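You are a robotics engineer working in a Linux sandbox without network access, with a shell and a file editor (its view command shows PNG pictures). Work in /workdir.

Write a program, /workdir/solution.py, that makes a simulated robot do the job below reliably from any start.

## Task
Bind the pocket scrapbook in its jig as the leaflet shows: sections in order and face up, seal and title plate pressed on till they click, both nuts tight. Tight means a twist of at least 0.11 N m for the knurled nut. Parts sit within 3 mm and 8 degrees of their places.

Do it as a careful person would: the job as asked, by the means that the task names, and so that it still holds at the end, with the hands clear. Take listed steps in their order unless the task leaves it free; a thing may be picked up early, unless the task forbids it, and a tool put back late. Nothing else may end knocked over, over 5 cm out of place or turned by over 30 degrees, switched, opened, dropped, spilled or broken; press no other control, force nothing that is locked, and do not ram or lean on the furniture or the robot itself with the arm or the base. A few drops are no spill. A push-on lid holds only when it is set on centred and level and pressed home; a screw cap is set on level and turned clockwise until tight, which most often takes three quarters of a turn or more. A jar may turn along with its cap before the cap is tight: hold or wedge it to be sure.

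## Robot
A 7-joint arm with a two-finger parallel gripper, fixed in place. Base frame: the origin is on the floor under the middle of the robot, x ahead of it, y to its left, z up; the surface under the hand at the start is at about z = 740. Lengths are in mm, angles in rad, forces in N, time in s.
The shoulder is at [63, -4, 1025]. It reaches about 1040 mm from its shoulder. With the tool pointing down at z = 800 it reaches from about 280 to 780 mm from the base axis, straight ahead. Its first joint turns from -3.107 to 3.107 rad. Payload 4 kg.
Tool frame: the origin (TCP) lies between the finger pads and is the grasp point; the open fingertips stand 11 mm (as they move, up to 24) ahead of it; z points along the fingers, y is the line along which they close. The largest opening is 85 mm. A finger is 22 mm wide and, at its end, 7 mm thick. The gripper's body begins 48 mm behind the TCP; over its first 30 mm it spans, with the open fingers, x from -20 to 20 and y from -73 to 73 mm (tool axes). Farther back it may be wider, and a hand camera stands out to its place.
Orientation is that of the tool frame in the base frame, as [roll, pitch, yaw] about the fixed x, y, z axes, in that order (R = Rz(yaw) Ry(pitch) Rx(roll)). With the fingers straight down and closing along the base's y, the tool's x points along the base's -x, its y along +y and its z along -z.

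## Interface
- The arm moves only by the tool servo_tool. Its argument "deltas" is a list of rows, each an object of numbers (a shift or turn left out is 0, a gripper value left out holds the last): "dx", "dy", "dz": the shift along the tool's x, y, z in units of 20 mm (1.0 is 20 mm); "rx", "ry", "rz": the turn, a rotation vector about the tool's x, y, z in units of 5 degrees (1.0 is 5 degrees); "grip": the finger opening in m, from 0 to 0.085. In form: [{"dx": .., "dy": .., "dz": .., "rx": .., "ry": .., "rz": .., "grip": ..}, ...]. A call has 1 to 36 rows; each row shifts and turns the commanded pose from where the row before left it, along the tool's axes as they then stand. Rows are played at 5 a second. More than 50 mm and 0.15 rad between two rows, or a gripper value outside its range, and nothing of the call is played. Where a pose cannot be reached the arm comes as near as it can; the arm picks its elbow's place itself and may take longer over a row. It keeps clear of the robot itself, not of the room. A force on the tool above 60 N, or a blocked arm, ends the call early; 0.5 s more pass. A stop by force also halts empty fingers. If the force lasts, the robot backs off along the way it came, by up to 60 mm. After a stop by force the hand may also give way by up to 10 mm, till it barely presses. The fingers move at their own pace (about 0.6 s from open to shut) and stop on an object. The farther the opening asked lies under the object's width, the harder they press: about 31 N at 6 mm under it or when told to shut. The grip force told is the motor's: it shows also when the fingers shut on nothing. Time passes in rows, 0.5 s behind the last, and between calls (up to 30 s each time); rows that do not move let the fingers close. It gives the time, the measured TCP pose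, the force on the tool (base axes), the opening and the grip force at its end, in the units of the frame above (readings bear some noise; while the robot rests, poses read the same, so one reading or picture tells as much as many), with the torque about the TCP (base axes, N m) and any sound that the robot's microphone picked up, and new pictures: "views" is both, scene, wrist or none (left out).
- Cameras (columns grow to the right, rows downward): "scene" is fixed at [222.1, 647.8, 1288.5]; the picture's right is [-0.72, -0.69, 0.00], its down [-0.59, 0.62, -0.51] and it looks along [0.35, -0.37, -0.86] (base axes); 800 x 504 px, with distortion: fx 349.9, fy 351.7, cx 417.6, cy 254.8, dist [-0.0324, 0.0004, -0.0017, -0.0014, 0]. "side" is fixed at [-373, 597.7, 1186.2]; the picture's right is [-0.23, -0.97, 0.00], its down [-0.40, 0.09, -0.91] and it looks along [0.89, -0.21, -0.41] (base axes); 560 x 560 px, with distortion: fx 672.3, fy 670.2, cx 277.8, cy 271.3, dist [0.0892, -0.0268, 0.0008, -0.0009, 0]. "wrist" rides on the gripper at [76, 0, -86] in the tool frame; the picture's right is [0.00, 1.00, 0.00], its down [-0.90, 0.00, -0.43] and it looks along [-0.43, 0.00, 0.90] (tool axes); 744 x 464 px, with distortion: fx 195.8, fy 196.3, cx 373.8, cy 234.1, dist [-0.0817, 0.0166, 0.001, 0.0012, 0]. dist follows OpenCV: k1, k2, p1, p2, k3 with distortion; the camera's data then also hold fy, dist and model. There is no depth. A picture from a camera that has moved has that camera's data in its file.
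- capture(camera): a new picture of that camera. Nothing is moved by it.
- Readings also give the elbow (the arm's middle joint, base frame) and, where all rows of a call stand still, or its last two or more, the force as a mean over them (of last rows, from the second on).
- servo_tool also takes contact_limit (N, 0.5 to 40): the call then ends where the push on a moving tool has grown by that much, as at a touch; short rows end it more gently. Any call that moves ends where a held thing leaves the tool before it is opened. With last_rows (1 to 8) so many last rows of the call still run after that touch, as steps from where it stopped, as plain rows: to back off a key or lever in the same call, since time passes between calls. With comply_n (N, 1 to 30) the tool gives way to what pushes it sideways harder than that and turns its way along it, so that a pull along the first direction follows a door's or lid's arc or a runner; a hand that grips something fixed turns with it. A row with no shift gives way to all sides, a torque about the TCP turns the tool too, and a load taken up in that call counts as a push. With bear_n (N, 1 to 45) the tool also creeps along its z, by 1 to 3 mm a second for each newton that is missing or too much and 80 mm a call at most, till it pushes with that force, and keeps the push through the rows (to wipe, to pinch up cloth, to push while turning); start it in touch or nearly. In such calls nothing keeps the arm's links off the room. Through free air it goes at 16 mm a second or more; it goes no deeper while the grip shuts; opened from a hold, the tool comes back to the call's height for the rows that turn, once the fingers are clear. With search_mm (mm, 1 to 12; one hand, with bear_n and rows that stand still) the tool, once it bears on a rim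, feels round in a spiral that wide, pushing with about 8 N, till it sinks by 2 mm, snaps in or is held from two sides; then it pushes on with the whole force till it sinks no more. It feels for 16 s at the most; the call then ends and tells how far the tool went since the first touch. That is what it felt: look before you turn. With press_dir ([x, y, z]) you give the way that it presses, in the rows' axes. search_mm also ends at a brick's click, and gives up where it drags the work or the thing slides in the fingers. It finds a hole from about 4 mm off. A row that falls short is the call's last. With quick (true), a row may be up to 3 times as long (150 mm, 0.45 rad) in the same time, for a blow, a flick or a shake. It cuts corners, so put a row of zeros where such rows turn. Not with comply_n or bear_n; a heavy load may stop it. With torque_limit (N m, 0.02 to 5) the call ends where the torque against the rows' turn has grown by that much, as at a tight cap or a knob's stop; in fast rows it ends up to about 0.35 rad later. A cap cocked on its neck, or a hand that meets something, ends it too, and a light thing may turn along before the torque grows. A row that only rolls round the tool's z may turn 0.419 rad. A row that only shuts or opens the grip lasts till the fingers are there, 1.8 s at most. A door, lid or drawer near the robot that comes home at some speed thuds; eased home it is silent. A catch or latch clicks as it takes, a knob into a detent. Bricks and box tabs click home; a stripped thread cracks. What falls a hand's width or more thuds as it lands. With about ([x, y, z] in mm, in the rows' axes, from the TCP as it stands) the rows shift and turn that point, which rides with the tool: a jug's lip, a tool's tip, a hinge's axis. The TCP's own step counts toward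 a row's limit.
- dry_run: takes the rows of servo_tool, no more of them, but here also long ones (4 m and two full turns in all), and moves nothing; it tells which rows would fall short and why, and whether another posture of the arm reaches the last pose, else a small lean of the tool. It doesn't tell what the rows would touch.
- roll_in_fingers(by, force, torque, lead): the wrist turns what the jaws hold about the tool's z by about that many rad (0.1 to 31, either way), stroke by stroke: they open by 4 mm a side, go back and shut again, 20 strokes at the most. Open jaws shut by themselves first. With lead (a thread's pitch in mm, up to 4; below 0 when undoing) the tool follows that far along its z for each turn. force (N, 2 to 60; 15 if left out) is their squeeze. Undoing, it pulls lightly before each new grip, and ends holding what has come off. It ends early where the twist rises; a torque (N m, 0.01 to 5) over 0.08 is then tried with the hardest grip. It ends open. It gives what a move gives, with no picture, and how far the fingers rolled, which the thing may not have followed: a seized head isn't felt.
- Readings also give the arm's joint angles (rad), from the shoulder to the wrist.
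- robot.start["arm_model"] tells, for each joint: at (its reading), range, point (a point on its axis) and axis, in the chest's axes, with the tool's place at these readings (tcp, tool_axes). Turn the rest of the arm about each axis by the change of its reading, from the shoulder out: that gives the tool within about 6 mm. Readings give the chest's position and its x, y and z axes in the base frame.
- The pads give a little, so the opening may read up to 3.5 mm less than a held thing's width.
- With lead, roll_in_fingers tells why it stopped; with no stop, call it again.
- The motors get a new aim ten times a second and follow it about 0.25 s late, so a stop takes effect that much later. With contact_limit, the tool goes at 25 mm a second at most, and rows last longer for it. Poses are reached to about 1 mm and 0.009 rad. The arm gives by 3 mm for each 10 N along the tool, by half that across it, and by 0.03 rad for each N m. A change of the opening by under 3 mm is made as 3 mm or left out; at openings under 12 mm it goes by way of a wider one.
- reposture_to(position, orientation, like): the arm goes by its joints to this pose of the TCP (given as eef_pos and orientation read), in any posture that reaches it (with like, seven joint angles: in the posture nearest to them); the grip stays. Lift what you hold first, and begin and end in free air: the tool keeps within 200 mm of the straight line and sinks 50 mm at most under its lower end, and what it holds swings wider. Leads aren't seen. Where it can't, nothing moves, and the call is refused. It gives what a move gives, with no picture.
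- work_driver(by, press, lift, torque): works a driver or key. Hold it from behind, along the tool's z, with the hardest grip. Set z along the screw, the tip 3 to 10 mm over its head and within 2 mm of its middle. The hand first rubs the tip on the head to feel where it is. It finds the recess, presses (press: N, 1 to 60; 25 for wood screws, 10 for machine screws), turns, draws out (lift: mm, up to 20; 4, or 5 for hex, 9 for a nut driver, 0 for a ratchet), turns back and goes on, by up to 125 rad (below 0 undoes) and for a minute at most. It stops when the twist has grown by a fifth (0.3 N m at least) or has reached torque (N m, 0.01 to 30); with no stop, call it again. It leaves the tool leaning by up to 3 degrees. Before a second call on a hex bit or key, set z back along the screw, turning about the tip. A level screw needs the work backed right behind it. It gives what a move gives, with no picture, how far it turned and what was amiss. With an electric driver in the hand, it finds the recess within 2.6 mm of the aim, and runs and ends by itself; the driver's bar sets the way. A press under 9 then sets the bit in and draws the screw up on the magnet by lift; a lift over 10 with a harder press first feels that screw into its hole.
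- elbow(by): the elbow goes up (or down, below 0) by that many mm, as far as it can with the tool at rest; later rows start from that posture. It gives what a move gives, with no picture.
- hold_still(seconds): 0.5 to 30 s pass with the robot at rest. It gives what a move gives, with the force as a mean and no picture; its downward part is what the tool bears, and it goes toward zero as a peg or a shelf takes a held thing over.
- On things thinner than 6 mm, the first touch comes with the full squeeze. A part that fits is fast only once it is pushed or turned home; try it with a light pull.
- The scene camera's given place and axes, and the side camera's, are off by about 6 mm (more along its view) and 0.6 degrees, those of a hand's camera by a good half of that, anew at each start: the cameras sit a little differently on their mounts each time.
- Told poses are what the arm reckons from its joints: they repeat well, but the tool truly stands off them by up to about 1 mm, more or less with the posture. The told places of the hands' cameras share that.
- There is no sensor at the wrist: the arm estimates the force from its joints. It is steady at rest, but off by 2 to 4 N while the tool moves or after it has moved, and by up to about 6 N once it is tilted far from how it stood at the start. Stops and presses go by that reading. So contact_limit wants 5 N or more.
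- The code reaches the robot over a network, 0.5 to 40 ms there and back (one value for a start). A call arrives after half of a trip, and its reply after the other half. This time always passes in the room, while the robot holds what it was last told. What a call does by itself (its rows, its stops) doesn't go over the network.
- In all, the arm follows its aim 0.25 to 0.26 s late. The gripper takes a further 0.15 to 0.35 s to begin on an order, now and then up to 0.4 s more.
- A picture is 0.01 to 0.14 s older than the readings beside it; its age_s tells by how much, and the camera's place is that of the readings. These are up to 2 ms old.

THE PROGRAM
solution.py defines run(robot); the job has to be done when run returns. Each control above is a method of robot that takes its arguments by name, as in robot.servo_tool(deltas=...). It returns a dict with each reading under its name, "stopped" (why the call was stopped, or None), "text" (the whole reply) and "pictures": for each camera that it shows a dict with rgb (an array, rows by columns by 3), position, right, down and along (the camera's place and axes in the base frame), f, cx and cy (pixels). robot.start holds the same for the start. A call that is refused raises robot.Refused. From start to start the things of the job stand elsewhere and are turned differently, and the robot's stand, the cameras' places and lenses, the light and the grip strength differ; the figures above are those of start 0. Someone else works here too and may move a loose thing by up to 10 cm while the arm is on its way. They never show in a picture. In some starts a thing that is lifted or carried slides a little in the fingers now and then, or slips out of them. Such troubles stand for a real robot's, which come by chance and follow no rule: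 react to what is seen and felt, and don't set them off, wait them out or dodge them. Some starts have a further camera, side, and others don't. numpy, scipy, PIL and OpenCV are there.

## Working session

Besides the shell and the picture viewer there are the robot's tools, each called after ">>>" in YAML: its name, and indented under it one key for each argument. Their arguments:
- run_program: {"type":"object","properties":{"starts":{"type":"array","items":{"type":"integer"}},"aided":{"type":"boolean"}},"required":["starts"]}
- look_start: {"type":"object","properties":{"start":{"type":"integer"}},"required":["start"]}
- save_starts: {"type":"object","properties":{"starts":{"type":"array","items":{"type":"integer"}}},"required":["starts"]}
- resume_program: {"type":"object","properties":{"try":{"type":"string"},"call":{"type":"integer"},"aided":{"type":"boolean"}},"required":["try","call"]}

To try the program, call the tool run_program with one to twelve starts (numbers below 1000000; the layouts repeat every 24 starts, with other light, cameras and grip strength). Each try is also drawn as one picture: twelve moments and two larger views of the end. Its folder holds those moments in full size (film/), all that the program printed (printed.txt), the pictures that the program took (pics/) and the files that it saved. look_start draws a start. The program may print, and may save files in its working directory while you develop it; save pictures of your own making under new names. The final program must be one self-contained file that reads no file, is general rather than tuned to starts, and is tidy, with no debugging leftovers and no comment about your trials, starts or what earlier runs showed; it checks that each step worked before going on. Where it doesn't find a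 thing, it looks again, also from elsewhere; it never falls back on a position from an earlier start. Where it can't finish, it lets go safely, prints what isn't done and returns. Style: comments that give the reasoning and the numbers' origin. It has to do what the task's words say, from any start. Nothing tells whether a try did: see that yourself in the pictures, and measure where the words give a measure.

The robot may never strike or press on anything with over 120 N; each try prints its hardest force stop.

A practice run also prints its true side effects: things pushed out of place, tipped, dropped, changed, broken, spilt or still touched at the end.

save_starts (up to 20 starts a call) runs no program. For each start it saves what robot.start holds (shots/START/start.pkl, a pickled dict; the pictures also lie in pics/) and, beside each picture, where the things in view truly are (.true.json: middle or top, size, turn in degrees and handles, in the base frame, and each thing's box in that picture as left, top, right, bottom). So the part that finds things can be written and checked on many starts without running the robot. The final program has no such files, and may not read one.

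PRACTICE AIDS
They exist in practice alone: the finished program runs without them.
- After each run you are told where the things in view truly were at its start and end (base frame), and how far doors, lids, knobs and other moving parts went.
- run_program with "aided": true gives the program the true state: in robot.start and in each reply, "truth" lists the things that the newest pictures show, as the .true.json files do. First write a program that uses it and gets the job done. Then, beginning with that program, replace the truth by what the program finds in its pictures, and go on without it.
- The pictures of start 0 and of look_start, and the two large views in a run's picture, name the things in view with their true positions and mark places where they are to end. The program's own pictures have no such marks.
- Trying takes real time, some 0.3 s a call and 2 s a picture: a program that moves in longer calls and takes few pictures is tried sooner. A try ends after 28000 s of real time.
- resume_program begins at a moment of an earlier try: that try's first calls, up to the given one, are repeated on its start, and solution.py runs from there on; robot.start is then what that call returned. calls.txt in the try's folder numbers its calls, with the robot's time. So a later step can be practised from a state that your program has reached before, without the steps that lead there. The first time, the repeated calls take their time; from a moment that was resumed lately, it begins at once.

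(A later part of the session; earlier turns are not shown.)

```bash
cd /workdir; wc -l src/*; cat /tmp/m.py; cat dev/build.sh; cat src/20_arm.py
```

```text
    14 src/00_head.py
   366 src/10_camera.py
    58 src/15_search.py
   177 src/20_arm.py
   537 src/30_parts.py
    93 src/40_book.py
   263 src/50_stock.py
   158 src/57_grasp.py
   837 src/60_job.py
  2503 total
def _flip(job,part,lean=None):
    form=part.upset[0]; job.take(part); side=job.grasp.side
    job.grasp=Grasp(form,side,0,0,0,5)
    if lean: old=form.lean; form.lean=lean
    job.set_right()
    if lean: form.lean=old
def _main(robot):
    job=_resume(robot,'035_start218/state%d.pkl'%570); job.measure_book(SEAL)
    _flip(job,SEAL)
    _steps(job,(job.press_on,SEAL),(job.thread,STRIP))
    _flip(job,NUT,(0,1.25))
    _steps(job,(job.screw_on_nut,),(job.screw_on_nut,))
#!/bin/bash
# build.sh [extra files]: concatenates src/*.py (+extras) into solution.py
cd /workdir; cat src/*.py "$@" > solution.py; python -m py_compile solution.py && wc -l solution.py


# ---------------------------------------------------------------- the arm

ROW_MM, ROW_RAD = 20.0, math.radians(5)  # servo_tool's units
MOST_ROWS = 36
SHOULDER = np.array([60.0, 0.0, 1025.0])
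WRIST_TO_TCP = 309.5  # from the arm's model, as is the 735 mm of upper arm and forearm together
CAMERA_ON_HAND = np.array([76.0, 0.0, -86.0])
REACH = 720.0  # shoulder to wrist, with the elbow still a little bent
MOST_WRIST_ROLL = math.radians(150)  # the last joint ends at 175 degrees
TOUCH = 6.0  # N; the force reading errs by up to 4 N while the arm moves
HELD_BACK = 2.5  # mm; a free arm ends within half of this of its aim


class Setback(Exception):
    """A step went wrong in a way that another try may mend."""


class Missing(Setback):
    """A part is nowhere to be seen."""


def downward(angle):
    """Tool axes with the fingers straight down and the camera's side (tool x) at this angle."""
    return np.c_[heading(angle), np.cross(-UP, heading(angle)), -UP]


def stance(pose):
    """A tool pose's roll against the direction away from the shoulder, and its lean in its own axes."""
    axis = np.cross(-UP, pose.R[:, 2])
    lean = unit(axis) * math.atan2(np.linalg.norm(axis), -pose.R[2, 2])
    upright = turn(-lean) @ pose.R
    return wrap(bearing(upright[:, 0]) - bearing(pose.p - SHOULDER)), lean @ upright


def in_reach(tool):
    wrist = tool((0, 0, -WRIST_TO_TCP))
    return (np.linalg.norm(wrist - SHOULDER) <= REACH and level_gap(wrist, SHOULDER) > 230
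            and abs(stance(tool)[0]) < MOST_WRIST_ROLL - 0.3 * tool.tilt)


def drawn_in(tool):
    """The same pose, shifted level toward the shoulder as far as it takes to reach it."""
    wrist = tool((0, 0, -WRIST_TO_TCP)) - SHOULDER
    excess = math.hypot(*wrist[:2]) - math.sqrt((REACH + 5) ** 2 - wrist[2] ** 2)
    return tool.shifted(-max(excess, 0.0) * unit(at_height(wrist, 0)))


def between(a, b, step):
    """Poses along the straight line from a to b. The hand rolls the way round that the last joint allows."""
    (roll_a, lean_a), (roll_b, lean_b) = stance(a), stance(b)
    first = roll_a + bearing(a.p - SHOULDER)
    roll = roll_b - roll_a + wrap(bearing(b.p - SHOULDER) - bearing(a.p - SHOULDER))
    swing = abs(roll) + np.linalg.norm(lean_b - lean_a)
    count = max(1, math.ceil(max(np.linalg.norm(b.p - a.p) / step, swing / 0.13)))  # a row turns 0.15 rad at most
    return [Pose(a.p + s * (b.p - a.p), downward(first + s * roll) @ turn(lean_a + s * (lean_b - lean_a)))
            for s in np.arange(1, count + 1) / count]


class Arm:
    """The controls in terms of poses. aim is the commanded pose, from which the next rows count."""

    def __init__(self, robot):
        self.robot = robot
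        self.mount = np.zeros(6)
        self.clicked = False
        self.read(robot.start)
        self.aim = self.pose

    def read(self, reply):
        self.reply = reply
        self.pose = Pose(reply["eef_pos"], Rotation.from_euler("xyz", reply["orientation"]).as_matrix())
        self.opening, self.stopped = reply["opening"], reply.get("stopped") or ""
        self.strained = "out of reach" in reply.get("text", "")
        sounds = "".join(line for line in reply.get("text", "").splitlines() if line.startswith("heard"))
        self.clicked |= "snap" in sounds or "click" in sounds

    def rows(self, poses):
        rows = []
        for before, after in zip([self.aim] + poses, poses):
            step = np.r_[before.local(after.p) / ROW_MM, turn_vector(before.R.T @ after.R) / ROW_RAD]
            rows.append(dict(zip(("dx", "dy", "dz", "rx", "ry", "rz"), map(float, step))))
        return rows

    def play(self, poses, grip=None, **options):
        """Runs one row a pose. True if it ended at a touch that it was told to feel for."""
        far = not options and max(np.linalg.norm(pose.p - self.aim.p) for pose in poses) > 60
        count = 6 if far and max(pose.tilt for pose in poses) > 0.15 else MOST_ROWS
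        for first in range(0, len(poses), count):
            if far:
                self.raise_elbow()
            part = poses[first:first + count]
            rows = self.rows(part)
            if grip is not None:
                rows[0]["grip"] = float(np.clip(grip, 0, 85)) / 1000
            self.read(self.robot.servo_tool(deltas=rows, **options))
            self.aim = self.commanded([self.aim] + part, options)
            if self.stopped and options and "left the tool" not in self.stopped:
                return True
            if self.stopped or (self.strained and not alike(self.pose, part[-1], 5, 0.05)):
                raise Setback(self.stopped or "the arm can't get there")
        return False

    def swivel(self):
        """The angle by which the elbow stands aside from its highest place."""
        axis = unit(self.pose((0, 0, -WRIST_TO_TCP)) - SHOULDER)
        aside, elbow = unit(np.cross(UP, axis)), self.reply["elbow"] - SHOULDER
        return math.atan2(elbow @ aside, elbow @ np.cross(axis, aside))

    def raise_elbow(self):
        """The elbow drifts aside when the hand leans at long reach, and then the wrist's joints run out."""
        for _ in range(4):
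            if abs(self.swivel()) > 0.35:  # what MOST_WRIST_ROLL leaves to spare
                self.read(self.robot.elbow(by=100))

    def straighten(self):
        """Goes into the plain posture, high over the table with the elbow up and the wrist unrolled."""
        away = bearing(self.pose.p - SHOULDER)
        place = SHOULDER + min(level_gap(self.pose.p, SHOULDER), 500) * heading(away) - 40 * UP
        with contextlib.suppress(self.robot.Refused):
            self.read(self.robot.reposture_to(position=place.tolist(), orientation=[math.pi, 0.0, away],
                                              like=[away, 0.3, 0.0, 1.5, 0.0, 1.3, 0.0]))
            self.aim = self.pose

    def commanded(self, poses, options):
        """Where the robot counts on from after a call along these poses."""
        if "row's line" in self.stopped:
            path = [pose for a, b in zip(poses, poses[1:]) for pose in between(a, b, 0.2)]
            return min(path, key=lambda pose: np.linalg.norm(pose.p - self.pose.p))
        last, gap = poses[-1], np.linalg.norm(poses[-1].p - self.pose.p)
        if "contact_limit" in options and gap > HELD_BACK and not (self.stopped or self.strained):
            return last
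        if self.stopped or "bear_n" in options or gap > 5:
            return self.pose
        # The readings scatter about the commanded pose; leaning toward them keeps small errors from adding up.
        return last.nudged(0.4 * np.r_[self.pose.p - last.p, turn_vector(self.pose.R @ last.R.T)])

    def move(self, *goals, step=35.0, **options):
        """Goes through the goals, step mm a row, and rests for a row so that a picture shows the last pose."""
        poses = [self.aim]
        for goal in goals:
            poses += map(drawn_in, between(poses[-1], goal, step))
        return self.play(poses[1:] + poses[-1:], **options)

    def feel(self, goal, step=3.0):
        """Goes slowly up or down to the goal; True if something was met. In the last 5 mm that only holds it back."""
        return self.move(goal, step=step, contact_limit=TOUCH) or abs(self.pose.p[2] - goal.p[2]) > HELD_BACK

    def rise(self, by, step=20.0):
        self.move(self.aim.shifted(by * UP), step=step)

    def settle(self, goal, within=0.4):
        """The joints stick and come to rest up to 1 mm off, elsewhere after each new approach of 3 mm or more."""
        for _ in range(6):
            self.move(goal.shifted(3 * UP), goal)
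            twist = abs(turn_vector(self.pose.R @ goal.R.T)[2])
            if level_gap(self.pose.p, goal.p) + 20 * twist < within:
                break

    def grip(self, opening):
        self.play([self.aim], grip=opening)

    def bear(self, force, **options):
        self.play([self.aim] * 4, bear_n=force, **options)

    def wipe(self, way, force):
        """Slides the fingertips this way over what they touch, pressing down on it."""
        self.play(between(self.aim, self.aim.shifted(way), 4.0), bear_n=force, press_dir=list(-self.aim.R[2]))

    def roll(self, **options):
        self.read(self.robot.roll_in_fingers(**options))
        self.aim = self.pose

    def look(self):
        picture = self.robot.capture(camera="wrist")["pictures"]["wrist"]
        return View(picture, self.mount, self.pose, self.opening)
```

```bash
cd /workdir; cat src/00_head.py; sed -n 1,430p src/60_job.py
```

```text
"""Binds the pocket scrapbook."""
import contextlib
import copy
import functools
import itertools
import math
import re

import cv2
import numpy as np
from scipy.optimize import linear_sum_assignment, linprog
from scipy.spatial.transform import Rotation




# ---------------------------------------------------------------- the job

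OVER_POSTS = JIG_TOP + POST_HEIGHT + 14  # the height at which the empty fingers cross the table
CARRY_HEIGHT = JIG_TOP + 5  # only the book stands higher
SAG = 15.0  # mm kept under a load that crosses the book; it may slide 7 mm down the pads, and tip as much again
# Places for the TCP in the jig's frame. From 150 mm up the camera shows 300 mm to either side, and from 110 mm
# before the TCP to 185 mm behind it.
RACK_LOOKOUTS = [(-215, -120, 150), (-215, 10, 150), (215, 10, 150), (215, -120, 150)]
LOOKOUTS = [(0, -130, 150), (0, 50, 150), (-270, 50, 160), (-290, -130, 160), (250, -130, 150), (250, 50, 150),
            (0, -60, 230), (-300, -40, 230)]
# From lower down the hand shades what the light burns out.
LOW_LOOKOUTS = [(x, y, 105) for y, way in ((-190, 1), (-70, -1), (50, 1)) for x in range(-340, 341, 136)[::way]]
FIRST_LOOK = {BACK: (-215, -120, 0), PLATE: (0, -130, 0), SEAL: (0, -130, 0)}  # where the kit lays them out
# Sideways shifts (mm) for further tries at a seat, a little under the 1.3 mm that the posts' cones take up.
# Along the jaws comes first, since they centre a part across.
NUDGES = [(0, 0, 0), (0, 0, 0), (0, -1.1, 0), (0, 1.1, 0), (-1.1, 0, 0), (1.1, 0, 0)]
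# The same for a nut, in the tool's axes.
NUT_NUDGES = [0 * UP] + [mm * heading(math.radians(degrees)) for mm, turns in (
    (1.3, (0, 180, 90, 270)), (2.2, (0, 180, 45, 225, 135, 315, 90, 270))) for degrees in turns]
TIGHT = 0.11  # N m
NUT_TORQUE = 1.55 * TIGHT
NUT_PITCH = 1.0  # mm a turn
GATE = 165.0  # mm from its seat, a carried part is clear of the book even if that was moved by 100 mm


class Job:
    def __init__(self, robot):
        self.arm = Arm(robot)
        self.book = self.stock = None
        self.grasp = self.track = None  # the grasp in use, and what was known of the held part
        self.held = self.seen = None  # that part's pose in the tool frame, and its pose as the camera shows it
        self.spin = 0.0  # of its seat
        self.searched = []  # the places from which the part in work has been looked for
        self.dragged = []  # the pose that a part had before each drag, and the way that it was drawn
        self.book_views = []  # of the book as it is now
        self.wary = True  # whether pictures past the held part are believed when they don't show the book

    # ------------------------------------------------------------ getting about

    def travel(self, goal, **options):
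        """With empty fingers: up, across above the posts, and down."""
        tips = box_corners((-FINGER_HALF, FINGER_HALF), (-45, 45), (fingertip(0),))
        corners = [pose.shifted(max(OVER_POSTS - pose(tips)[:, 2].min(), 0) * UP) for pose in (self.arm.aim, goal)]
        if options and corners[0].p[2] > self.arm.aim.p[2] + 10:  # the fingers move only once they are clear
            self.arm.move(corners[0])
        self.arm.move(*corners, goal, **options)

    def lowest(self, tool):
        """The least height of the TCP at which the hand and its load pass this place."""
        points = tool(np.vstack([hand_points(round(self.arm.opening)), self.held(self.grasp.part.underside())]))
        floor = np.maximum(self.book.height_at(points, 4) + SAG, CARRY_HEIGHT)
        return tool.p[2] + (floor - points[:, 2]).max()

    def carry(self, goal):
        """Takes the held part straight to the goal, low over the table and in steps over the book."""
        start = self.arm.aim
        floor = min(start.p[2], goal.p[2])
        corners = [start.at_height(max(self.lowest(start), floor))] * 2
        poses = [corners[-1]] + between(corners[-1], goal, 4.0)
        for before, after in zip(poses, poses[1:]):
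            old, new = corners[-1].p[2], max(self.lowest(after), floor)
            if abs(new - old) > 2:  # the arm cuts a step's upper corner unless it rests there
                corners += [(before if new > old else after).at_height(z) for z in (old, max(old, new), new)]
        self.arm.move(*corners, goal.at_height(corners[-1].p[2]), goal)

    def look_from(self, place):
        layout = self.stock.layout if self.stock else self.book.pose
        self.travel(Pose(layout(place), downward(layout.yaw + math.pi / 2)), grip=0)
        return self.arm.look()

    def lookout(self, point, offset=(0, 0, 0)):
        """The place that has the camera 190 mm over the point, so that the fingers hide nothing."""
        x, y, z = self.stock.layout.local(point) + offset
        return x, min(y - 70, 90), max(z, 0) + 100

    def look_closely(self, point, offset=(0, 0, 0)):
        return self.look_from(self.lookout(point, offset))

    # ------------------------------------------------------------ finding the jig

    def jig_guesses(self, views):
        """Likely poses of the jig, best first. Its y points away from the robot, as the leaflet shows it."""
        fits = []
        for view in views:
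            plan = Plan(view, at_height(view.camera.p, JIG_TOP + BRACKET_HEIGHT), 650, 2.0)
            flat = JIG_BRACKETS + JIG_PLATE
            fits += [(plan.score(flat, pose), pose) for pose in plan.matches(flat, half_turn(4), 0.3, 40, 3)]
        poses = [Pose.level(at_height(pose.p, JIG_TOP), pose.yaw) for _, pose in sorted(fits, key=lambda f: -f[0])]
        return [pose.spun(math.pi * (pose.local(SHOULDER)[1] > 0)) for pose in poses
                if 300 < level_gap(pose.p, SHOULDER) < REACH]

    def find_jig(self):
        arm = self.arm
        pictures = arm.robot.start["pictures"]
        views = [View(pictures["scene"]), arm.look()]
        arm.straighten()  # it may start with the elbow swung out, or a joint near its end
        home = arm.aim
        for roll in (None, 0.0, 1.6, -1.6):
            if roll is not None:
                self.travel(Pose(home.p, downward(bearing(home.p - SHOULDER) + roll)))
                views = [arm.look()]
            for guess in self.jig_guesses(views)[:2]:
                self.book = Book(guess)
                high = self.look_from((0, -60, 200))
                for pose in self.jig_guesses([high])[:1]:
                    if self.calibrate(pose, high):
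                        self.stock = Stock(self.book, table_colour(high, self.book.pose))
                        self.stock.note_bare(high)
                        return
        raise Setback("the jig is not in sight")

    def calibrate(self, guess, high):
        """Pictures of the jig from several sides and heights give both its pose and the camera's true mount."""
        fit = Fit([high], jig_shape, guess, (10, 10, 15, 0.002, 0.002, 0.1), (8, 5, 3, 2, 1.5))
        if fit.support < 0.5:
            return False
        away, views = bearing(guess.p - SHOULDER), [high]
        for degrees, height in ((90, 105), (30, 105), (-30, 105), (-90, 105), (-90, 40), (30, 40)):
            self.travel(Pose(guess.p + height * UP, downward(away + math.radians(degrees))), grip=70 * (height < 50))
            views.append(self.arm.look())
        fit = Fit(views, jig_shape, guess, (10, 10, 0.1, 0.002, 0.002, 0.1), (12, 8, 5, 3, 2, 1.5), np.zeros(6))
        if fit.support < 0.5:
            return False
        self.arm.mount = fit.mount
        self.book.stand_at(fit.pose)
        return True

    # ------------------------------------------------------------ finding parts

    def rests(self, part):
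        """The heights that a part may lie on."""
        rests = [TABLE, RAILS] if part is not BACK else [TABLE + 1, RAILS, RAILS + 10]  # it may lie aslant
        if part.perches and self.stock.last_seen and level_gap(self.stock.last_seen.p, self.book.pose.p) < 130:
            rests += list(np.arange(JIG_TOP + self.book.top, JIG_TOP - 5, -12))
            rests += [JIG_TOP + (self.book.top + POST_HEIGHT) / 2] * (not part.small)  # propped on the posts
        return rests

    def survey_boards(self):
        """Sees every board from close by, and again from other sides while it isn't clear which is which."""
        stock = self.stock
        for place in RACK_LOOKOUTS:
            view = self.look_from(place)
            stock.note(view, BOARDS[0], view.camera.p, 260, [RAILS])
            stock.note_bare(view)
        tracks = stock.named(BOARDS[0]).values()
        for offset in ((0, 0, 0), (-30, 25, 0), (30, 25, 0), (0, 55, 0)):  # the hand's shadow moves along
            for track in sorted(tracks, key=lambda track: -stock.layout.local(track.pose.p)[0]):
                view = self.look_closely(track.pose.p, offset)
                track.strikes += track not in stock.note(view, BOARDS[0], track.pose.p, 130, [RAILS])
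            tracks = stock.unclear()
        view = self.look_from(LOOKOUTS[0])
        stock.note(view, PLATE, stock.layout(FIRST_LOOK[PLATE]), 100, [RAILS])
        stock.note_racks()
        for track in stock.named(PLATE).values():
            stock.note_tray(track.pose)

    def find(self, part):
        """The part's form and track. If it has none, looks round where it was last, then all over the table."""
        stock, last = self.stock, self.stock.last_seen
        start = last.p if last else stock.layout(FIRST_LOOK.get(part, (0, 50, 0)))
        places = [self.lookout(start, offset) for offset in ((0, 0, 0), (-60, -25, 0), (60, 25, 0)) if last]
        places += sorted(LOOKOUTS, key=lambda place: level_gap(stock.layout(place), start) + 3 * place[2]) + LOW_LOOKOUTS
        for place in places:
            if place not in self.searched and not stock.likeliest(part):
                self.searched.append(place)
                view = self.look_from(place)
                for form in (part, *part.upset) if part in stock.disturbed else (part,):
                    stock.note(view, form, view.camera.p, 1.8 * min(place[2], 160), self.rests(form))
        if not stock.likeliest(part):
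            self.searched, stock.last_seen = [], last or Pose(start, stock.layout.R)
            stock.start_over(part)
            raise Missing(f"the {part.name} is not in sight")
        return stock.likeliest(part)

    # ------------------------------------------------------------ taking and setting down

    def plan(self, part, track):
        """A grasp for the part; None if there is none, or if three have failed where it lies."""
        relief = Relief(self.stock, track.pose.p)
        return choose_grasp(part, track.pose, self.stock, relief, track.failed) if len(track.failed) < 3 else None

    def glimpse(self, part, track, grasp):
        """A picture from the start of the grasp's way in, if that bears the track out. Otherwise it counts against it."""
        stock, planned, view = self.stock, track.pose, None
        try:
            if grasp:
                self.travel(grasp.way_in(planned)[0], grip=grasp.opening)
            picture = self.arm.look() if grasp else self.look_closely(planned.p)
            if track in stock.note(picture, part, planned.p, 130, [planned.p[2] - part.thick]):
                view = picture
        finally:  # also where the hand didn't get there
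            if view is None:
                track.strikes += 2
                track.failed += [(grasp.over(planned), grasp.opening)] if grasp else []
                stock.last_seen = stock.last_seen or planned
        return view

    def close_in(self, wanted):
        """Comes to 30 mm over the part with a grasp for it. It is looked at anew, for it may have been moved."""
        arm, stock = self.arm, self.stock
        for _ in range(12):
            part, track = self.find(wanted)
            planned, grasp = track.pose, self.plan(part, track)
            views = [self.glimpse(part, track, grasp)]
            if views[0] is None:
                continue
            if stock.likeliest(wanted) != (part, track) or not alike(track.pose, planned, 6, 0.12):
                continue
            if grasp:
                arm.move(grasp.over(track.pose, 30))
            views.append(arm.look() if grasp else self.look_closely(planned.p, (45, 20, -15)))
            fit = part.locate(views, track.pose)
            track.pose, quality = fit.pose, max(fit.quality, fit.edges_alone)
            if part.small:  # its height is told poorly, but it can't lie under the floor of a rack or of the tray
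                floor = min(Relief(stock, fit.pose.p).at(fit.pose.p), TRAY)
                track.pose = fit.pose = fit.pose.along_sight(views[0].camera.p, max(fit.pose.p[2], floor + part.thick))
            if part in BOARDS:
                track.learn(*looks(views[1], fit.pose, stock.table))
            final = self.plan(part, track)
            # A false grip on the book, or a false drag, would do harm, so these take a surer fit.
            if quality < (part.least if final and self.book.height_at(fit.pose.p) < JIG_TOP + 6 else part.least + 0.18):
                track.strikes += 1
            elif stock.likeliest(wanted) != (part, track):
                continue
            elif not final:
                self.drag(part, track)
            else:
                if not alike(final.over(fit.pose, 30), arm.aim, 25, 0.3):
                    self.travel(final.way_in(fit.pose)[0], grip=final.opening)
                arm.move(final.over(fit.pose, 30), grip=final.opening)
                return track, final
        raise Setback(f"found no way to take the {wanted.name}")

    def reach_down(self, track, grasp):
        """Lowers the open fingers round the part. False if they land on something too high for a grip."""
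        arm, part = self.arm, grasp.part
        arm.settle(grasp.over(track.pose, grasp.stroke + 8), within=0.8)
        growth = fingertip(grasp.width) - fingertip(grasp.opening)  # the fingers reach farther as they shut
        # Pictures tell heights only to 3 mm, so fingertips that may end just over something feel for it.
        beyond = 11 if part.small else (growth + 8) * (grasp.cover < 6 or bool(self.stock.last_seen))
        if part in (PLATE, SEAL) and part not in self.stock.disturbed:
            beyond = 0  # its stand is narrower than itself
        touched = arm.feel(grasp.over(track.pose, -beyond), step=3 if beyond else 5)
        height = track.pose.local(arm.pose.p)[2] - grasp.tool.p[2] + growth  # at which shut fingers would touch
        if part.small:
            if touched and height + grasp.room > 4.5:
                return False
            track.pose = track.pose.shifted(touched * (height + grasp.room) * UP)
            arm.move(grasp.over(track.pose))
        elif touched or beyond:
            if touched and height > grasp.cover:
                return False
            arm.move(grasp.over(track.pose, touched * max(height + 0.5, min(grasp.room - 4, 0))))
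        return True

    def grip_on(self, track, grasp):
        """Shuts the fingers on the part that they stand over. False if they don't get round it."""
        arm = self.arm
        track.failed.append((grasp.over(track.pose), grasp.opening))
        if self.reach_down(track, grasp):
            arm.grip(grasp.width - 10)
            if max(grasp.width - 3.5, 1) < arm.opening < grasp.part.width + 2:
                return True
            arm.grip(grasp.opening)
        arm.move(grasp.over(track.pose, 40), step=15)
        return False

    def lift(self, track, grasp):
        arm, stock, part = self.arm, self.stock, grasp.part
        self.searched = []
        self.grasp, self.track, self.held = grasp, track, arm.pose.inverse() @ track.pose
        self.held.p[1] = grasp.tool.inverse().p[1]  # the jaws centre it
        self.seen = self.held
        stock.forget(part, track)
        if part is PLATE and part not in stock.disturbed:
            stock.note_tray(track.pose)
        stock.disturbed.add(part)
        self.check_hold(arm.look(), first=True)
        arm.move(arm.aim.at_height(max(self.lowest(arm.aim), arm.aim.p[2] + 8)), step=10)

    def take(self, part):
        for _ in range(8):
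            track, grasp = self.close_in(part)
            if self.grip_on(track, grasp):
                return self.lift(track, grasp)
        track.strikes += 1
        raise Setback(f"the fingers don't get round the {part.name}")

    def holding(self):
        return self.grasp is not None and self.arm.opening > self.grasp.width - 6

    def check_hold(self, view, first=False):
        """Sees how the part sits in the fingers. True if it has slid along them or turned between them."""
        arm, part = self.arm, self.grasp.part
        if not self.holding():
            raise Setback(f"the {part.name} has left the fingers")
        before, pads = arm.pose @ self.seen, self.seen.local((0, 0, fingertip(part.width) - 8))
        fit = steady = part.fit([view], before, JUST_GRIPPED if first else UNMOVED, NEARBY[not first:])
        for gain in (0.15, 0.05):  # the second search goes on from where the first ended
            moved = part.in_jaws(view, before if fit is steady else fit.pose, self.grasp.side, pads)
            if moved.support < fit.support + gain:
                break
            fit = moved
        if fit.support < 0.4:
            if part.small or part.lean:  # the fingers shade or hide it, and it can't be far off while they hold it
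                return False
            raise Setback(f"the {part.name} sits askew in the fingers")
        seen = arm.pose.inverse() @ fit.pose
        # The camera sees a held part from the side. A small one was better seen from above, before the grip.
        if fit is not steady or (not part.small and (first or not alike(fit.pose, before, 1.0, 0.02))):
            self.held, self.seen = seen @ self.seen.inverse() @ self.held, seen
        elif first:
            self.seen = seen
        return not alike(fit.pose, before, 1.5, 0.03)

    def tool_for(self, pose):
        return pose @ self.held.inverse()

    def let_go(self):
        opening, self.grasp = self.grasp.opening, None
        self.arm.grip(opening)

    def spare_places(self):
        """Level poses for the held part with nothing near them: on the racks first, and the nearest first."""
        part, stock = self.grasp.part, self.stock
        rest = RAILS if part.half[1] > 40 else RACK_FLOOR  # a shorter part fits between a row's rails
        racks = [rack.at_height(rest + part.thick) @ Pose(slot) for rack in stock.racks for slot in RACK_SLOTS]
        table = [Pose.level(at_height(point, TABLE + part.thick), stock.layout.yaw) for point in stock.bare]
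        taken = [track.pose.p for _, track in stock.lying()]
        for poses in (racks, table):
            for pose in sorted(poses, key=lambda pose: level_gap(pose.p, self.arm.pose.p)):
                if (all(level_gap(pose.p, point) > 75 for point in taken)
                        and not self.book.height_at(pose(part.underside()), 20).any()):
                    yield pose

    def put_down(self, pose):
        arm, tool = self.arm, self.tool_for(pose)
        self.carry(tool.at_height(max(self.lowest(tool), tool.p[2] + 5)))
        arm.feel(tool.shifted(-4 * UP), step=4)
        self.let_go()
        arm.rise(30)

    def set_aside(self):
        """Sets the held part down, best where an upright hand can take it to the book."""
        part, stock = self.grasp.part, self.stock
        spins = (0.0, math.pi) if len(part.spins) <= 2 else part.spins[::3]
        poses = (pose.spun(spin) for pose in self.spare_places() for spin in spins)
        poses = list(itertools.islice((pose for pose in poses if in_reach(self.tool_for(pose))
                                       and in_reach(self.tool_for(pose).shifted(30 * UP))), 150))
        # It may come to lie a little farther off than meant.
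        farther = [pose.shifted(8 * unit(at_height(pose.p - SHOULDER, 0))) for pose in poses]
        handy = (pose for pose, far in zip(poses, farther) if choose_grasp(part, far, stock, Relief(stock, far.p), most=25))
        pose = next(handy, poses[0] if poses else self.track.pose)
        self.put_down(pose)
        stock.put(part, self.track, pose)

    def fits_book(self):
        """Finds the turn of the held part's seat that the wrist can reach. False if the grip doesn't allow any."""
        part, seat = self.grasp.part, self.book.seat(self.grasp.part)
        spun = self.grasp.spin_for(seat)
        if spun is None:
            return False
        self.spin, tool = spun.yaw - seat.yaw, self.tool_for(spun)
        tips = spun.local(tool((0, 0, fingertip(part.width))))[2] + part.thick
        leans = np.degrees(np.abs(stance(tool)[1][:2]))
        return all(leans < (part.most_roll + 3, part.most_pitch + 4)) and (tips > -2 or not part.small)

    def fetch(self, part):
        """Gets the part into an upright hand, if need be by setting it down and taking it again."""
        for _ in range(4):
            if not self.grasp:
                self.take(part)
            if self.grasp.part is not part:
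                self.set_right()
            elif self.fits_book():
                return
            else:
                self.set_aside()
        raise Setback(f"found no grip on the {part.name} that fits into the book")

    def roomy_place(self, lean, *other_holds):
        """A pose for the held part at a spare place, turned by lean, that leaves the hand room with each hold."""
        part, opening = self.grasp.part, self.grasp.opening
        points = hand_points(opening)
        body = points[points[:, 2] < -40]
        for place in self.spare_places():
            relief, away = Relief(self.stock, place.p), bearing(place.p - SHOULDER)
            for degrees, sense in itertools.product(either_way(30, 60, 90, 120), (-1, 1)):
                R = turn((away + math.radians(degrees)) * UP) @ turn(sense * np.r_[lean, 0]) @ turn(-self.grasp.side * UP)
                pose = Pose(place.p, R).shifted(relief.depth(Pose(place.p, R)(part.corners())) * UP)
                tools = [pose @ hold for hold in (self.held.inverse(), *other_holds)]
                # The fingers may touch down. The body keeps 5 mm over all, and over the rim that the table may have.
                lift = max(0.0, *(max(relief.depth(tool(points)), relief.depth(tool(body)) + 5,
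                                      RAILS + 5 - tool(body)[:, 2].min()) for tool in tools))
                tools = [tool.shifted(lift * UP) for tool in tools]
                # A leaning part may fall the last bit, as it has to fall over anyway.
                if (lift < (17 if any(lean) else 1) and crowding(tools, opening, place.p, self.stock, 0) < 20
                        and all(in_reach(tool.shifted(rise * UP)) for tool in tools for rise in (0, 40))):
                    return pose.shifted(lift * UP)
        raise Setback(f"found no place to turn the {part.name}")

    def set_right(self):
        """Sets a part that has fallen the wrong way up down at such a lean that it falls the right way."""
        form, track = self.grasp.part, self.track
        if max(form.lean) > 1.3:  # over the table the hand leans by 1.3 rad at most, and by 0.7 toward its camera
            grasp, pose = Grasp(form, self.grasp.side, -40, 0, 0, form.slack), next(self.spare_places(), track.pose)
            grasp.keep_clear(pose, Relief(self.stock, pose.p))
            pose = self.roomy_place((0, 0), grasp.tool)
            self.put_down(pose)
            self.stock.put(form, track, pose)
            self.arm.move(grasp.over(pose, 30))
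            if not self.grip_on(track, grasp):
                return
            self.lift(track, grasp)
        pose = self.roomy_place(form.lean)
        self.put_down(pose)
        self.stock.last_seen = pose

    def drag_ends(self, part, pose, relief):
        """The poses to which the part can slide without pushing anything, first those where it can be taken."""
        stock, ends, others = self.stock, [], []
        here = stock.layout.local(pose.p)[1]
        # As a last resort it may brush along an edge, which guides it.
        for eighth, (inset, cost) in itertools.product(range(8), ((2.5, 0), (max(0.3 * min(part.half), 5), 200))):
            way = heading(pose.yaw + eighth * math.pi / 4)
            if any(alike(pose, start, part.spacing / 2, 0.2) and way @ unit(tried) > 0.9 for start, tried in self.dragged):
                continue
            for end in list(relief.slide(part, pose, way, inset))[4::5]:
```

```bash
cd /workdir; sed -n 430,840p src/60_job.py
```

```text
            for end in list(relief.slide(part, pose, way, inset))[4::5]:
                if min(here - 15, -110) < stock.layout.local(end.p)[1] < max(here + 15, 130):  # well on the table
                    ends.append((cost + level_gap(end.p, pose.p) + 30 * (eighth % 4 > 0) + 400 * end.tilt, end))
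        for _, end in sorted(ends, key=lambda pair: pair[0]):
            if choose_grasp(part, end, stock, relief, most=90):
                yield end
            else:
                others.append(end)
        yield from sorted(others, key=lambda end: 400 * end.tilt + level_gap(end.p, SHOULDER) / 4)

    def wipe_for(self, part, pose, end, opening, relief):
        """The tool's pose with the fingertips on the part, from where they can draw it to end; None if there is none."""
        way = at_height(end.p - pose.p, 0)
        # Pressed near its high edge, a leaning part would take along what it leans on.
        spots = [-unit(pose.R[2] * (1, 1, 0))] * (pose.tilt > 0.04) + [np.zeros(3), unit(way) @ pose.R]
        spots += [heading(angle) for angle in 2 * half_turn(45)] * part.small
        yaws = [bearing(pose.p - SHOULDER), *(pose.yaw + 2 * half_turn(45))]  # in a gap, the fingers line up with it
        for yaw, spot, degrees in itertools.product(yaws, spots, range(0, 51, 10)):
            spot, R = 0.6 * spot * (*part.half, 0), downward(yaw) @ turn((0, math.radians(degrees), 0))
            start = Pose(pose(spot) - R @ (-FINGER_HALF * (degrees > 0), 0, fingertip(opening)), R)
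            shifts = [50 * UP, end(spot) - pose(spot), *np.linspace(0, way, round(np.linalg.norm(way) / 12) + 1)]
            tools = [start.shifted(shift) for shift in shifts]
            if all(map(in_reach, tools)) and crowding(tools[:3], opening, pose(spot), self.stock, 5) < 20:
                hand = np.vstack([tool(hand_points(opening)) for tool in tools])
                # A touch from the side is enough to tip the book, so the hand keeps 5 mm off it.
                if (relief.depth(hand) < (1.5 if part.small else 10)
                        and np.all(self.book.height_at(hand, 5) <= np.maximum(hand[:, 2], JIG_TOP + BRACKET_HEIGHT))):
                    return start
        return None

    def drag(self, part, track):
        """Draws a part that no grasp gets at to where one does, by fingertips pressed on its face."""
        arm, stock, pose = self.arm, self.stock, track.pose
        opening, relief = 20 if min(part.half) > 20 else 0, Relief(stock, pose.p)
        on_book = part.small and self.book.height_at(pose.p)  # the light book would slide along
        for end in () if on_book else self.drag_ends(part, pose, relief):
            if start := self.wipe_for(part, pose, end, opening, relief):
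                way = at_height(end.p - pose.p, 0)
                self.dragged.append((pose, way))
                self.travel(start.shifted(50 * UP), grip=opening)
                # Fingers that stop much higher than the part was seen have met something else.
                if arm.feel(start.shifted(-12 * UP), step=4) and self.short_of(start) < (4 if part.small else 10):
                    arm.wipe(way, 9.0)
                arm.rise(30)
                stock.forget(part, track)
                stock.last_seen, self.searched = end, []
                return
        track.strikes += 1
        track.failed.clear()

    # ------------------------------------------------------------ keeping track of the book

    def placing_poses(self, part):
        """Poses over the book with the hand turned as it is when it sets this part."""
        book = self.book.pose
        return [Pose(at_height(book.p, OVER_POSTS + 20), book.R @ downward(side)) for side in part.sides]

    def view_book(self, part):
        """Looks at the book from two sides. With the hand turned as it is for the part, the arm's errors cancel."""
        arm, poses = self.arm, self.placing_poses(part)
        if any(alike(arm.aim.at_height(pose.p[2]), pose, 45, 0.6) for pose in poses) and arm.opening > 20:
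            arm.move(arm.aim.at_height(poses[0].p[2]), step=20)
        else:
            self.travel(min(poses, key=lambda pose: abs(stance(pose)[0])), grip=70)
        first = arm.look()
        aside = min((arm.aim.R[:, 1], -arm.aim.R[:, 1]), key=lambda way: way @ self.book.pose.R @ (1, 1, 0))
        arm.move(arm.aim.shifted(45 * aside - 30 * arm.aim.R[:, 0]))
        self.book_views = [first, arm.look()]
        return self.book_views

    def measure_book(self, part):
        book = self.book
        for _ in range(2):
            if not any(alike(view.tool, pose, 45, 0.6) for view in self.book_views for pose in self.placing_poses(part)):
                self.view_book(part)
            fit = book.fit(self.book_views, book.pose)
            if book.bears_out(fit):
                book.stand_at(fit.pose)
                return
            self.refind_book()

    def past_load(self, view):
        if self.grasp:
            view.blank((self.arm.pose @ self.held)(self.grasp.part.corners()))
        return view

    def refind_book(self):
        """Looks for the book from high up and from two sides. True if someone has moved it."""
        arm, book = self.arm, self.book
        before, R = book.pose, arm.aim.R if self.grasp else downward(book.pose.yaw + math.pi / 2)
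        self.book_views = []
        for height in (OVER_POSTS + 55, OVER_POSTS + 55, OVER_POSTS + 130):
            arm.move(arm.aim.at_height(height))
            expected, views = book.pose, []
            for side in (-50, 50):
                arm.move(Pose(at_height(expected.p + R @ (-85, side, 0), height), R))
                views.append(self.past_load(arm.look()))
            fit = book.search(views)
            if fit.support > 0.5:
                book.stand_at(fit.pose)
                if level_gap(fit.pose.p, expected.p) < 15:
                    return not alike(book.pose, before, 3, 0.04)
        raise Setback("the book is not in sight")

    def book_is_there(self, view):
        """Whether a picture past the held part shows the book where it was. If not, the hand goes to look for it."""
        fit = self.book.fit([self.past_load(view)], self.book.pose)
        if not self.wary or fit.shown < 0.15 or self.book.bears_out(fit):
            return True
        self.arm.rise(12, step=6)
        self.wary = self.refind_book()
        return False

    # ------------------------------------------------------------ building the book

    def offer(self, part, height, nudge=(0, 0, 0)):
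        """Holds the part this high over its seat, lined up with it; returns the tool's pose at the seat."""
        arm, book = self.arm, self.book

        def seated():
            return self.tool_for(book.seat(part).shifted(book.pose.R @ nudge).spun(self.spin))

        if not self.grasp:
            self.measure_book(part)
            self.fetch(part)
            self.wary, way = True, at_height(seated().p - arm.aim.p, 0)
            if np.linalg.norm(way) > GATE:
                gate = seated().shifted(-GATE * unit(way))
                self.carry(gate.at_height(self.lowest(gate)))
            self.book_is_there(arm.look())
        for _ in range(3):
            self.fetch(part)
            tool = seated().shifted(height * UP)
            self.carry(tool.at_height(max(tool.p[2] + 3, min(self.lowest(tool), tool.p[2] + 8))))
            view = arm.look()
            self.check_hold(view)
            if self.book_is_there(view):
                arm.settle(seated().shifted(height * UP))
                return seated()
        raise Setback("the book doesn't stay in its place")

    def short_of(self, seated):
        return self.arm.pose.p[2] - seated.p[2]

    def lay_back_cover(self):
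        arm, book = self.arm, self.book
        for nudge in NUDGES:
            seated = self.offer(BACK, BRACKET_HEIGHT + 3, 0.7 * np.array(nudge))
            if arm.feel(seated.shifted(-6 * UP), step=2) and self.short_of(seated) < 2.8:
                break
            arm.rise(12)
        else:
            raise Setback("the back cover doesn't go between the brackets")
        self.let_go()
        fit = BACK.fit(self.view_book(BACK), book.seat(BACK), ASKEW)
        # On a bracket's top one side would lie 5 mm high, a tilt of 0.045 at the least.
        if fit.quality < BACK.least or not alike(fit.pose, book.seat(BACK), 2.5, 0.025):
            self.stock.put(BACK, self.track, fit.pose)
            raise Setback("the back cover doesn't lie between the brackets")
        book.layers.append(BACK)
        book.stand_at(fit.pose)

    def slide_on(self, part):
        arm, free = self.arm, POST_HEIGHT - self.book.top
        for nudge in NUDGES:
            seated = self.offer(part, free + 3, nudge)
            # A board that misses one post only turns between the fingers, and too lightly to be felt.
            if arm.feel(seated.shifted((free - 6) * UP), step=2) or self.check_hold(view := arm.look()):
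                arm.rise(12, step=6)
                self.check_hold(arm.look())
            elif self.book_is_there(view):
                break
        else:
            raise Setback(f"the {part.name} doesn't go onto the posts")
        # The fingertips reach under the part, so it slides the last few mm by itself.
        tips = seated(hand_points(round(arm.opening)))[:, 2].min()
        arm.feel(seated.shifted(max(JIG_TOP + self.book.top + 1 - tips, 0) * UP), step=5)
        self.let_go()

    def lies_home(self, part):
        """Whether a board lies flat in the book. One that has stuck on the posts is pushed down."""
        book = self.book
        for _ in range(3):
            views, seat = self.view_book(part), book.seat(part)
            fit = part.on_book(views, seat)
            if fit.support < 0.4 or not book.on_posts(part, fit.pose):
                return False
            if alike(fit.pose, seat, 2.2, 0.05):
                return True
            # The pictures show it stuck, or leave it open whether this is the board beneath.
            height = self.push_down(book.pose((POSTS[0, 0] + 3, 0, book.top + part.thick)), [10])
            if height < 2:
                return height > -0.7 * part.thick
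        return False

    def fell_home(self, part):
        """Whether a board that left the fingers over the posts has gone down on them, and not beside them."""
        book, stock, last = self.book, self.stock, self.stock.last_seen
        if self.grasp or not last or not book.on_posts(part, last):
            return False
        for track in stock.note(self.look_closely(last.p), part, last.p, 130, self.rests(part)):
            if book.on_posts(part, track.pose):
                stock.forget(part, track)
            elif track.quality > 0.68 and stock.likeliest(part) == (part, track):
                return False
        return self.lies_home(part)

    def thread(self, part):
        """Gets a board or the strip onto the posts and down."""
        if not self.fell_home(part):
            self.slide_on(part)
            self.stock.last_seen = self.book.seat(part)
            if not self.lies_home(part):
                self.refind_book()
                raise Setback(f"the {part.name} doesn't lie flat in the book")
        self.book.layers.append(part)

    def touch(self, point):
        """Comes down on a point of the book with shut fingers; returns how much higher they meet it."""
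        arm, self.book_views = self.arm, []
        tool = Pose(point + fingertip(0) * UP, downward(bearing(arm.aim.R[:, 0])))
        self.travel(tool.at_height(OVER_POSTS + fingertip(0)), grip=0)
        arm.feel(tool.shifted(-4 * UP), step=3)
        return self.short_of(tool)

    def push_down(self, point, forces):
        """Presses on a point of the book, harder and harder until a click is heard. Returns what touch does."""
        height = self.touch(point)
        for force in forces:
            if not self.arm.clicked:
                self.arm.bear(force)
        self.arm.rise(15)
        return height

    def look_at_seal(self):
        """The pose of the seal in its frame. With the fingers hanging beside the book, the camera gets near it."""
        seat, R = self.book.seat(SEAL), downward(self.book.pose.yaw + math.pi / 2)
        self.travel(Pose(seat.p + 60 * UP - R @ CAMERA_ON_HAND, R), grip=50)
        view = self.arm.look()
        if SEAL.likeness(view, seat) < 0.5:
            raise Setback("the seal doesn't lie face up in its frame")
        return SEAL.close_up(view, seat)

    def align_seal(self, grasp):
        """Takes the seal again where it lies askew, and turns it by strokes that keep the fingers off the posts."""
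        arm, seat = self.arm, self.book.seat(SEAL)
        for _ in range(4):
            pose = self.look_at_seal()
            error = wrap(pose.yaw - seat.yaw)
            if abs(error) < math.radians(4.5) and level_gap(pose.p, seat.p) < 2.2:
                return
            strokes = math.ceil(abs(error) / math.radians(55)) or 1
            for point in [pose.p] + [seat.p] * (strokes - 1):
                # Higher than before, so that the jaws close on the seal and not on the frame.
                start, end = (grasp.over(Pose.level(p, seat.yaw + way * error / strokes / 2), 3)
                              for p, way in ((point, 1), (seat.p, -1)))
                self.travel(start.shifted(12 * UP), grip=grasp.opening)
                arm.feel(start)
                arm.grip(SEAL.width - 10)
                arm.rise(4)
                arm.settle(end.shifted(4 * UP))
                arm.feel(end, step=2)
                arm.grip(grasp.opening)
        raise Setback("the seal doesn't stay upright in its frame")

    def press_on(self, part):
        """The fingers can't follow an emblem into its frame, so they set it there and then press on its top."""
        arm, book = self.arm, self.book
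        for _ in range(3):
            seated = self.offer(part, 6)
            arm.clicked = False
            if arm.feel(seated.shifted(-6 * UP), step=2):
                break
            arm.rise(20)
        else:
            raise Setback(f"the {part.name} doesn't meet the front cover")
        grasp = self.grasp
        self.let_go()
        self.stock.last_seen = book.seat(part)
        if part is SEAL:
            self.align_seal(grasp)
        self.push_down(book.seat(part).p, (12, 24, 33))  # a push fit takes 30 N at the most
        if not arm.clicked:
            raise Setback(f"the {part.name} doesn't click")
        arm.clicked = False
        book.emblems.append(part)

    def set_nut(self):
        """Sets a nut on the next post, where it drops 5 mm over the cone before its thread takes.

        Once it has dropped it must not be lifted, for it would take the light book along. So the post's tip is first
        felt with the nut's face: that height tells a drop, however the nut sits in the fingers.
        """
        arm, free = self.arm, POST_HEIGHT - self.book.top
        seated = self.offer(NUT, free + 8)
        aside = seated.shifted(seated.R @ (0, 5.3, 0))
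        arm.move(aside.shifted((free + 8) * UP))
        if not arm.feel(aside, step=2) or self.short_of(seated) < free - 3.5:
            raise Setback("the nut meets no post")
        tip = seated.at_height(arm.pose.p[2])
        for nudge in NUT_NUDGES:
            tool = tip.shifted(tip.R @ nudge)
            arm.move(arm.aim.at_height(tip.p[2] + 3))
            arm.settle(tool.shifted(3 * UP))
            if not arm.feel(tool.shifted(-free * UP), step=2):
                raise Setback("the nut meets no post")
            arm.bear(8)
            if self.short_of(tip) < -2.5:
                self.stock.last_seen = arm.pose @ self.held
                self.let_go()
                return
        raise Setback("the nut doesn't go onto its post")

    def round_post(self, point):
        """The tool's pose for turning a nut. The fingers sweep over the seal, which stands 4 mm over the strip."""
        height = JIG_TOP + self.book.top + 7 + fingertip(NUT.width)
        return Pose(at_height(point, height), downward(bearing(self.arm.aim.R[:, 0])))

    def nut_is_on(self):
        """Whether the nut that was last seen over the next post is on it. The jaws tell by its width."""
        arm, last, post = self.arm, self.stock.last_seen, self.book.seat(NUT).p
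        if self.grasp or not last or level_gap(last.p, post) > 4:
            return False
        self.push_down(post, [8])
        self.travel(self.round_post(post).shifted(25 * UP), grip=30)
        arm.feel(self.round_post(post), step=5)
        arm.grip(NUT.width - 4)
        found = arm.opening > NUT.width - 2.5
        arm.grip(26)
        return found

    def screw_on_nut(self):
        arm, book, stock = self.arm, self.book, self.stock
        if not self.nut_is_on():
            self.set_nut()
        post, felt = book.seat(NUT).p, stock.last_seen.p
        for _ in range(7):  # it takes six turns
            arm.settle(self.round_post((post + felt) / 2))
            arm.roll(by=10, lead=NUT_PITCH, torque=NUT_TORQUE)
            if arm.stopped:
                break
            felt = arm.pose.p
        slipped_at = re.search(r"at about ([\d.]+) N m", arm.stopped)
        twist = NUT_TORQUE if "torque asked" in arm.stopped else float(slipped_at[1]) if slipped_at else 0.0
        if twist < 1.2 * TIGHT or self.touch(post) > 2.5:
            raise Setback("the nut isn't tight")
        arm.rise(15)
        book.nuts.append(POSTS[len(book.nuts)])
        stock.disturbed.discard(NUT)

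    # ------------------------------------------------------------ setbacks

    def recover(self):
        """After a setback: notes where a lost part went, lifts the hand clear, and sets down what it holds."""
        arm, strained, self.book_views = self.arm, self.arm.strained, []
        if self.grasp and (not self.holding() or "left the tool" in arm.stopped):
            self.stock.last_seen, self.grasp = arm.pose @ self.held, None
        if not self.grasp and arm.reply["grip_force"] > 3:  # jaws that have shut on a post would lift the book
            arm.grip(arm.opening + 10)
        with contextlib.suppress(Setback):
            clear = self.lowest(arm.aim) if self.grasp else OVER_POSTS + fingertip(0)
            arm.feel(arm.aim.at_height(max(clear, arm.aim.p[2])), step=5)
            if strained:
                arm.move(arm.aim.at_height(SHOULDER[2] - 40))
        if strained or arm.strained:
            arm.straighten()
        if self.grasp:
            self.set_aside()

    def attempt(self, step, *arguments):
        """Tries a step until it works. Returns None then, and otherwise what stood in its way."""
        patience = 12
        while patience > 0:
            try:
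                step(*arguments)
                self.stock.last_seen = None
                return None
            except (Setback, self.arm.robot.Refused) as setback:
                reason = str(setback)
                patience -= 4 if isinstance(setback, Missing) else 1
            for _ in range(3):
                with contextlib.suppress(Setback, self.arm.robot.Refused):
                    self.recover()
                    break
        return reason

    def withdraw(self):
        """Lets go of what the hand may still hold, once that rests on something, and lifts the hand clear."""
        with contextlib.suppress(Setback):
            if self.grasp:
                self.arm.feel(self.arm.aim.at_height(TABLE), step=5)
                self.let_go()
        with contextlib.suppress(Setback):
            self.arm.move(self.arm.aim.at_height(max(self.arm.aim.p[2], OVER_POSTS + 100)))


def run(robot):
    job = Job(robot)
    steps = [("finding the jig", job.find_jig), ("back cover", job.lay_back_cover),
             ("telling the sections apart", job.survey_boards),
             *((board.name, job.thread, board) for board in BOARDS),
             ("title plate", job.press_on, PLATE), ("seal", job.press_on, SEAL), ("brass strip", job.thread, STRIP),
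             ("first nut", job.screw_on_nut), ("second nut", job.screw_on_nut)]
    trouble = None
    while steps and not (trouble := job.attempt(*steps[0][1:])):
        steps.pop(0)
    job.withdraw()
    print(f"Stopped, as {trouble}. Not done: {', '.join(step[0] for step in steps)}." if steps else "The scrapbook is bound.")
```

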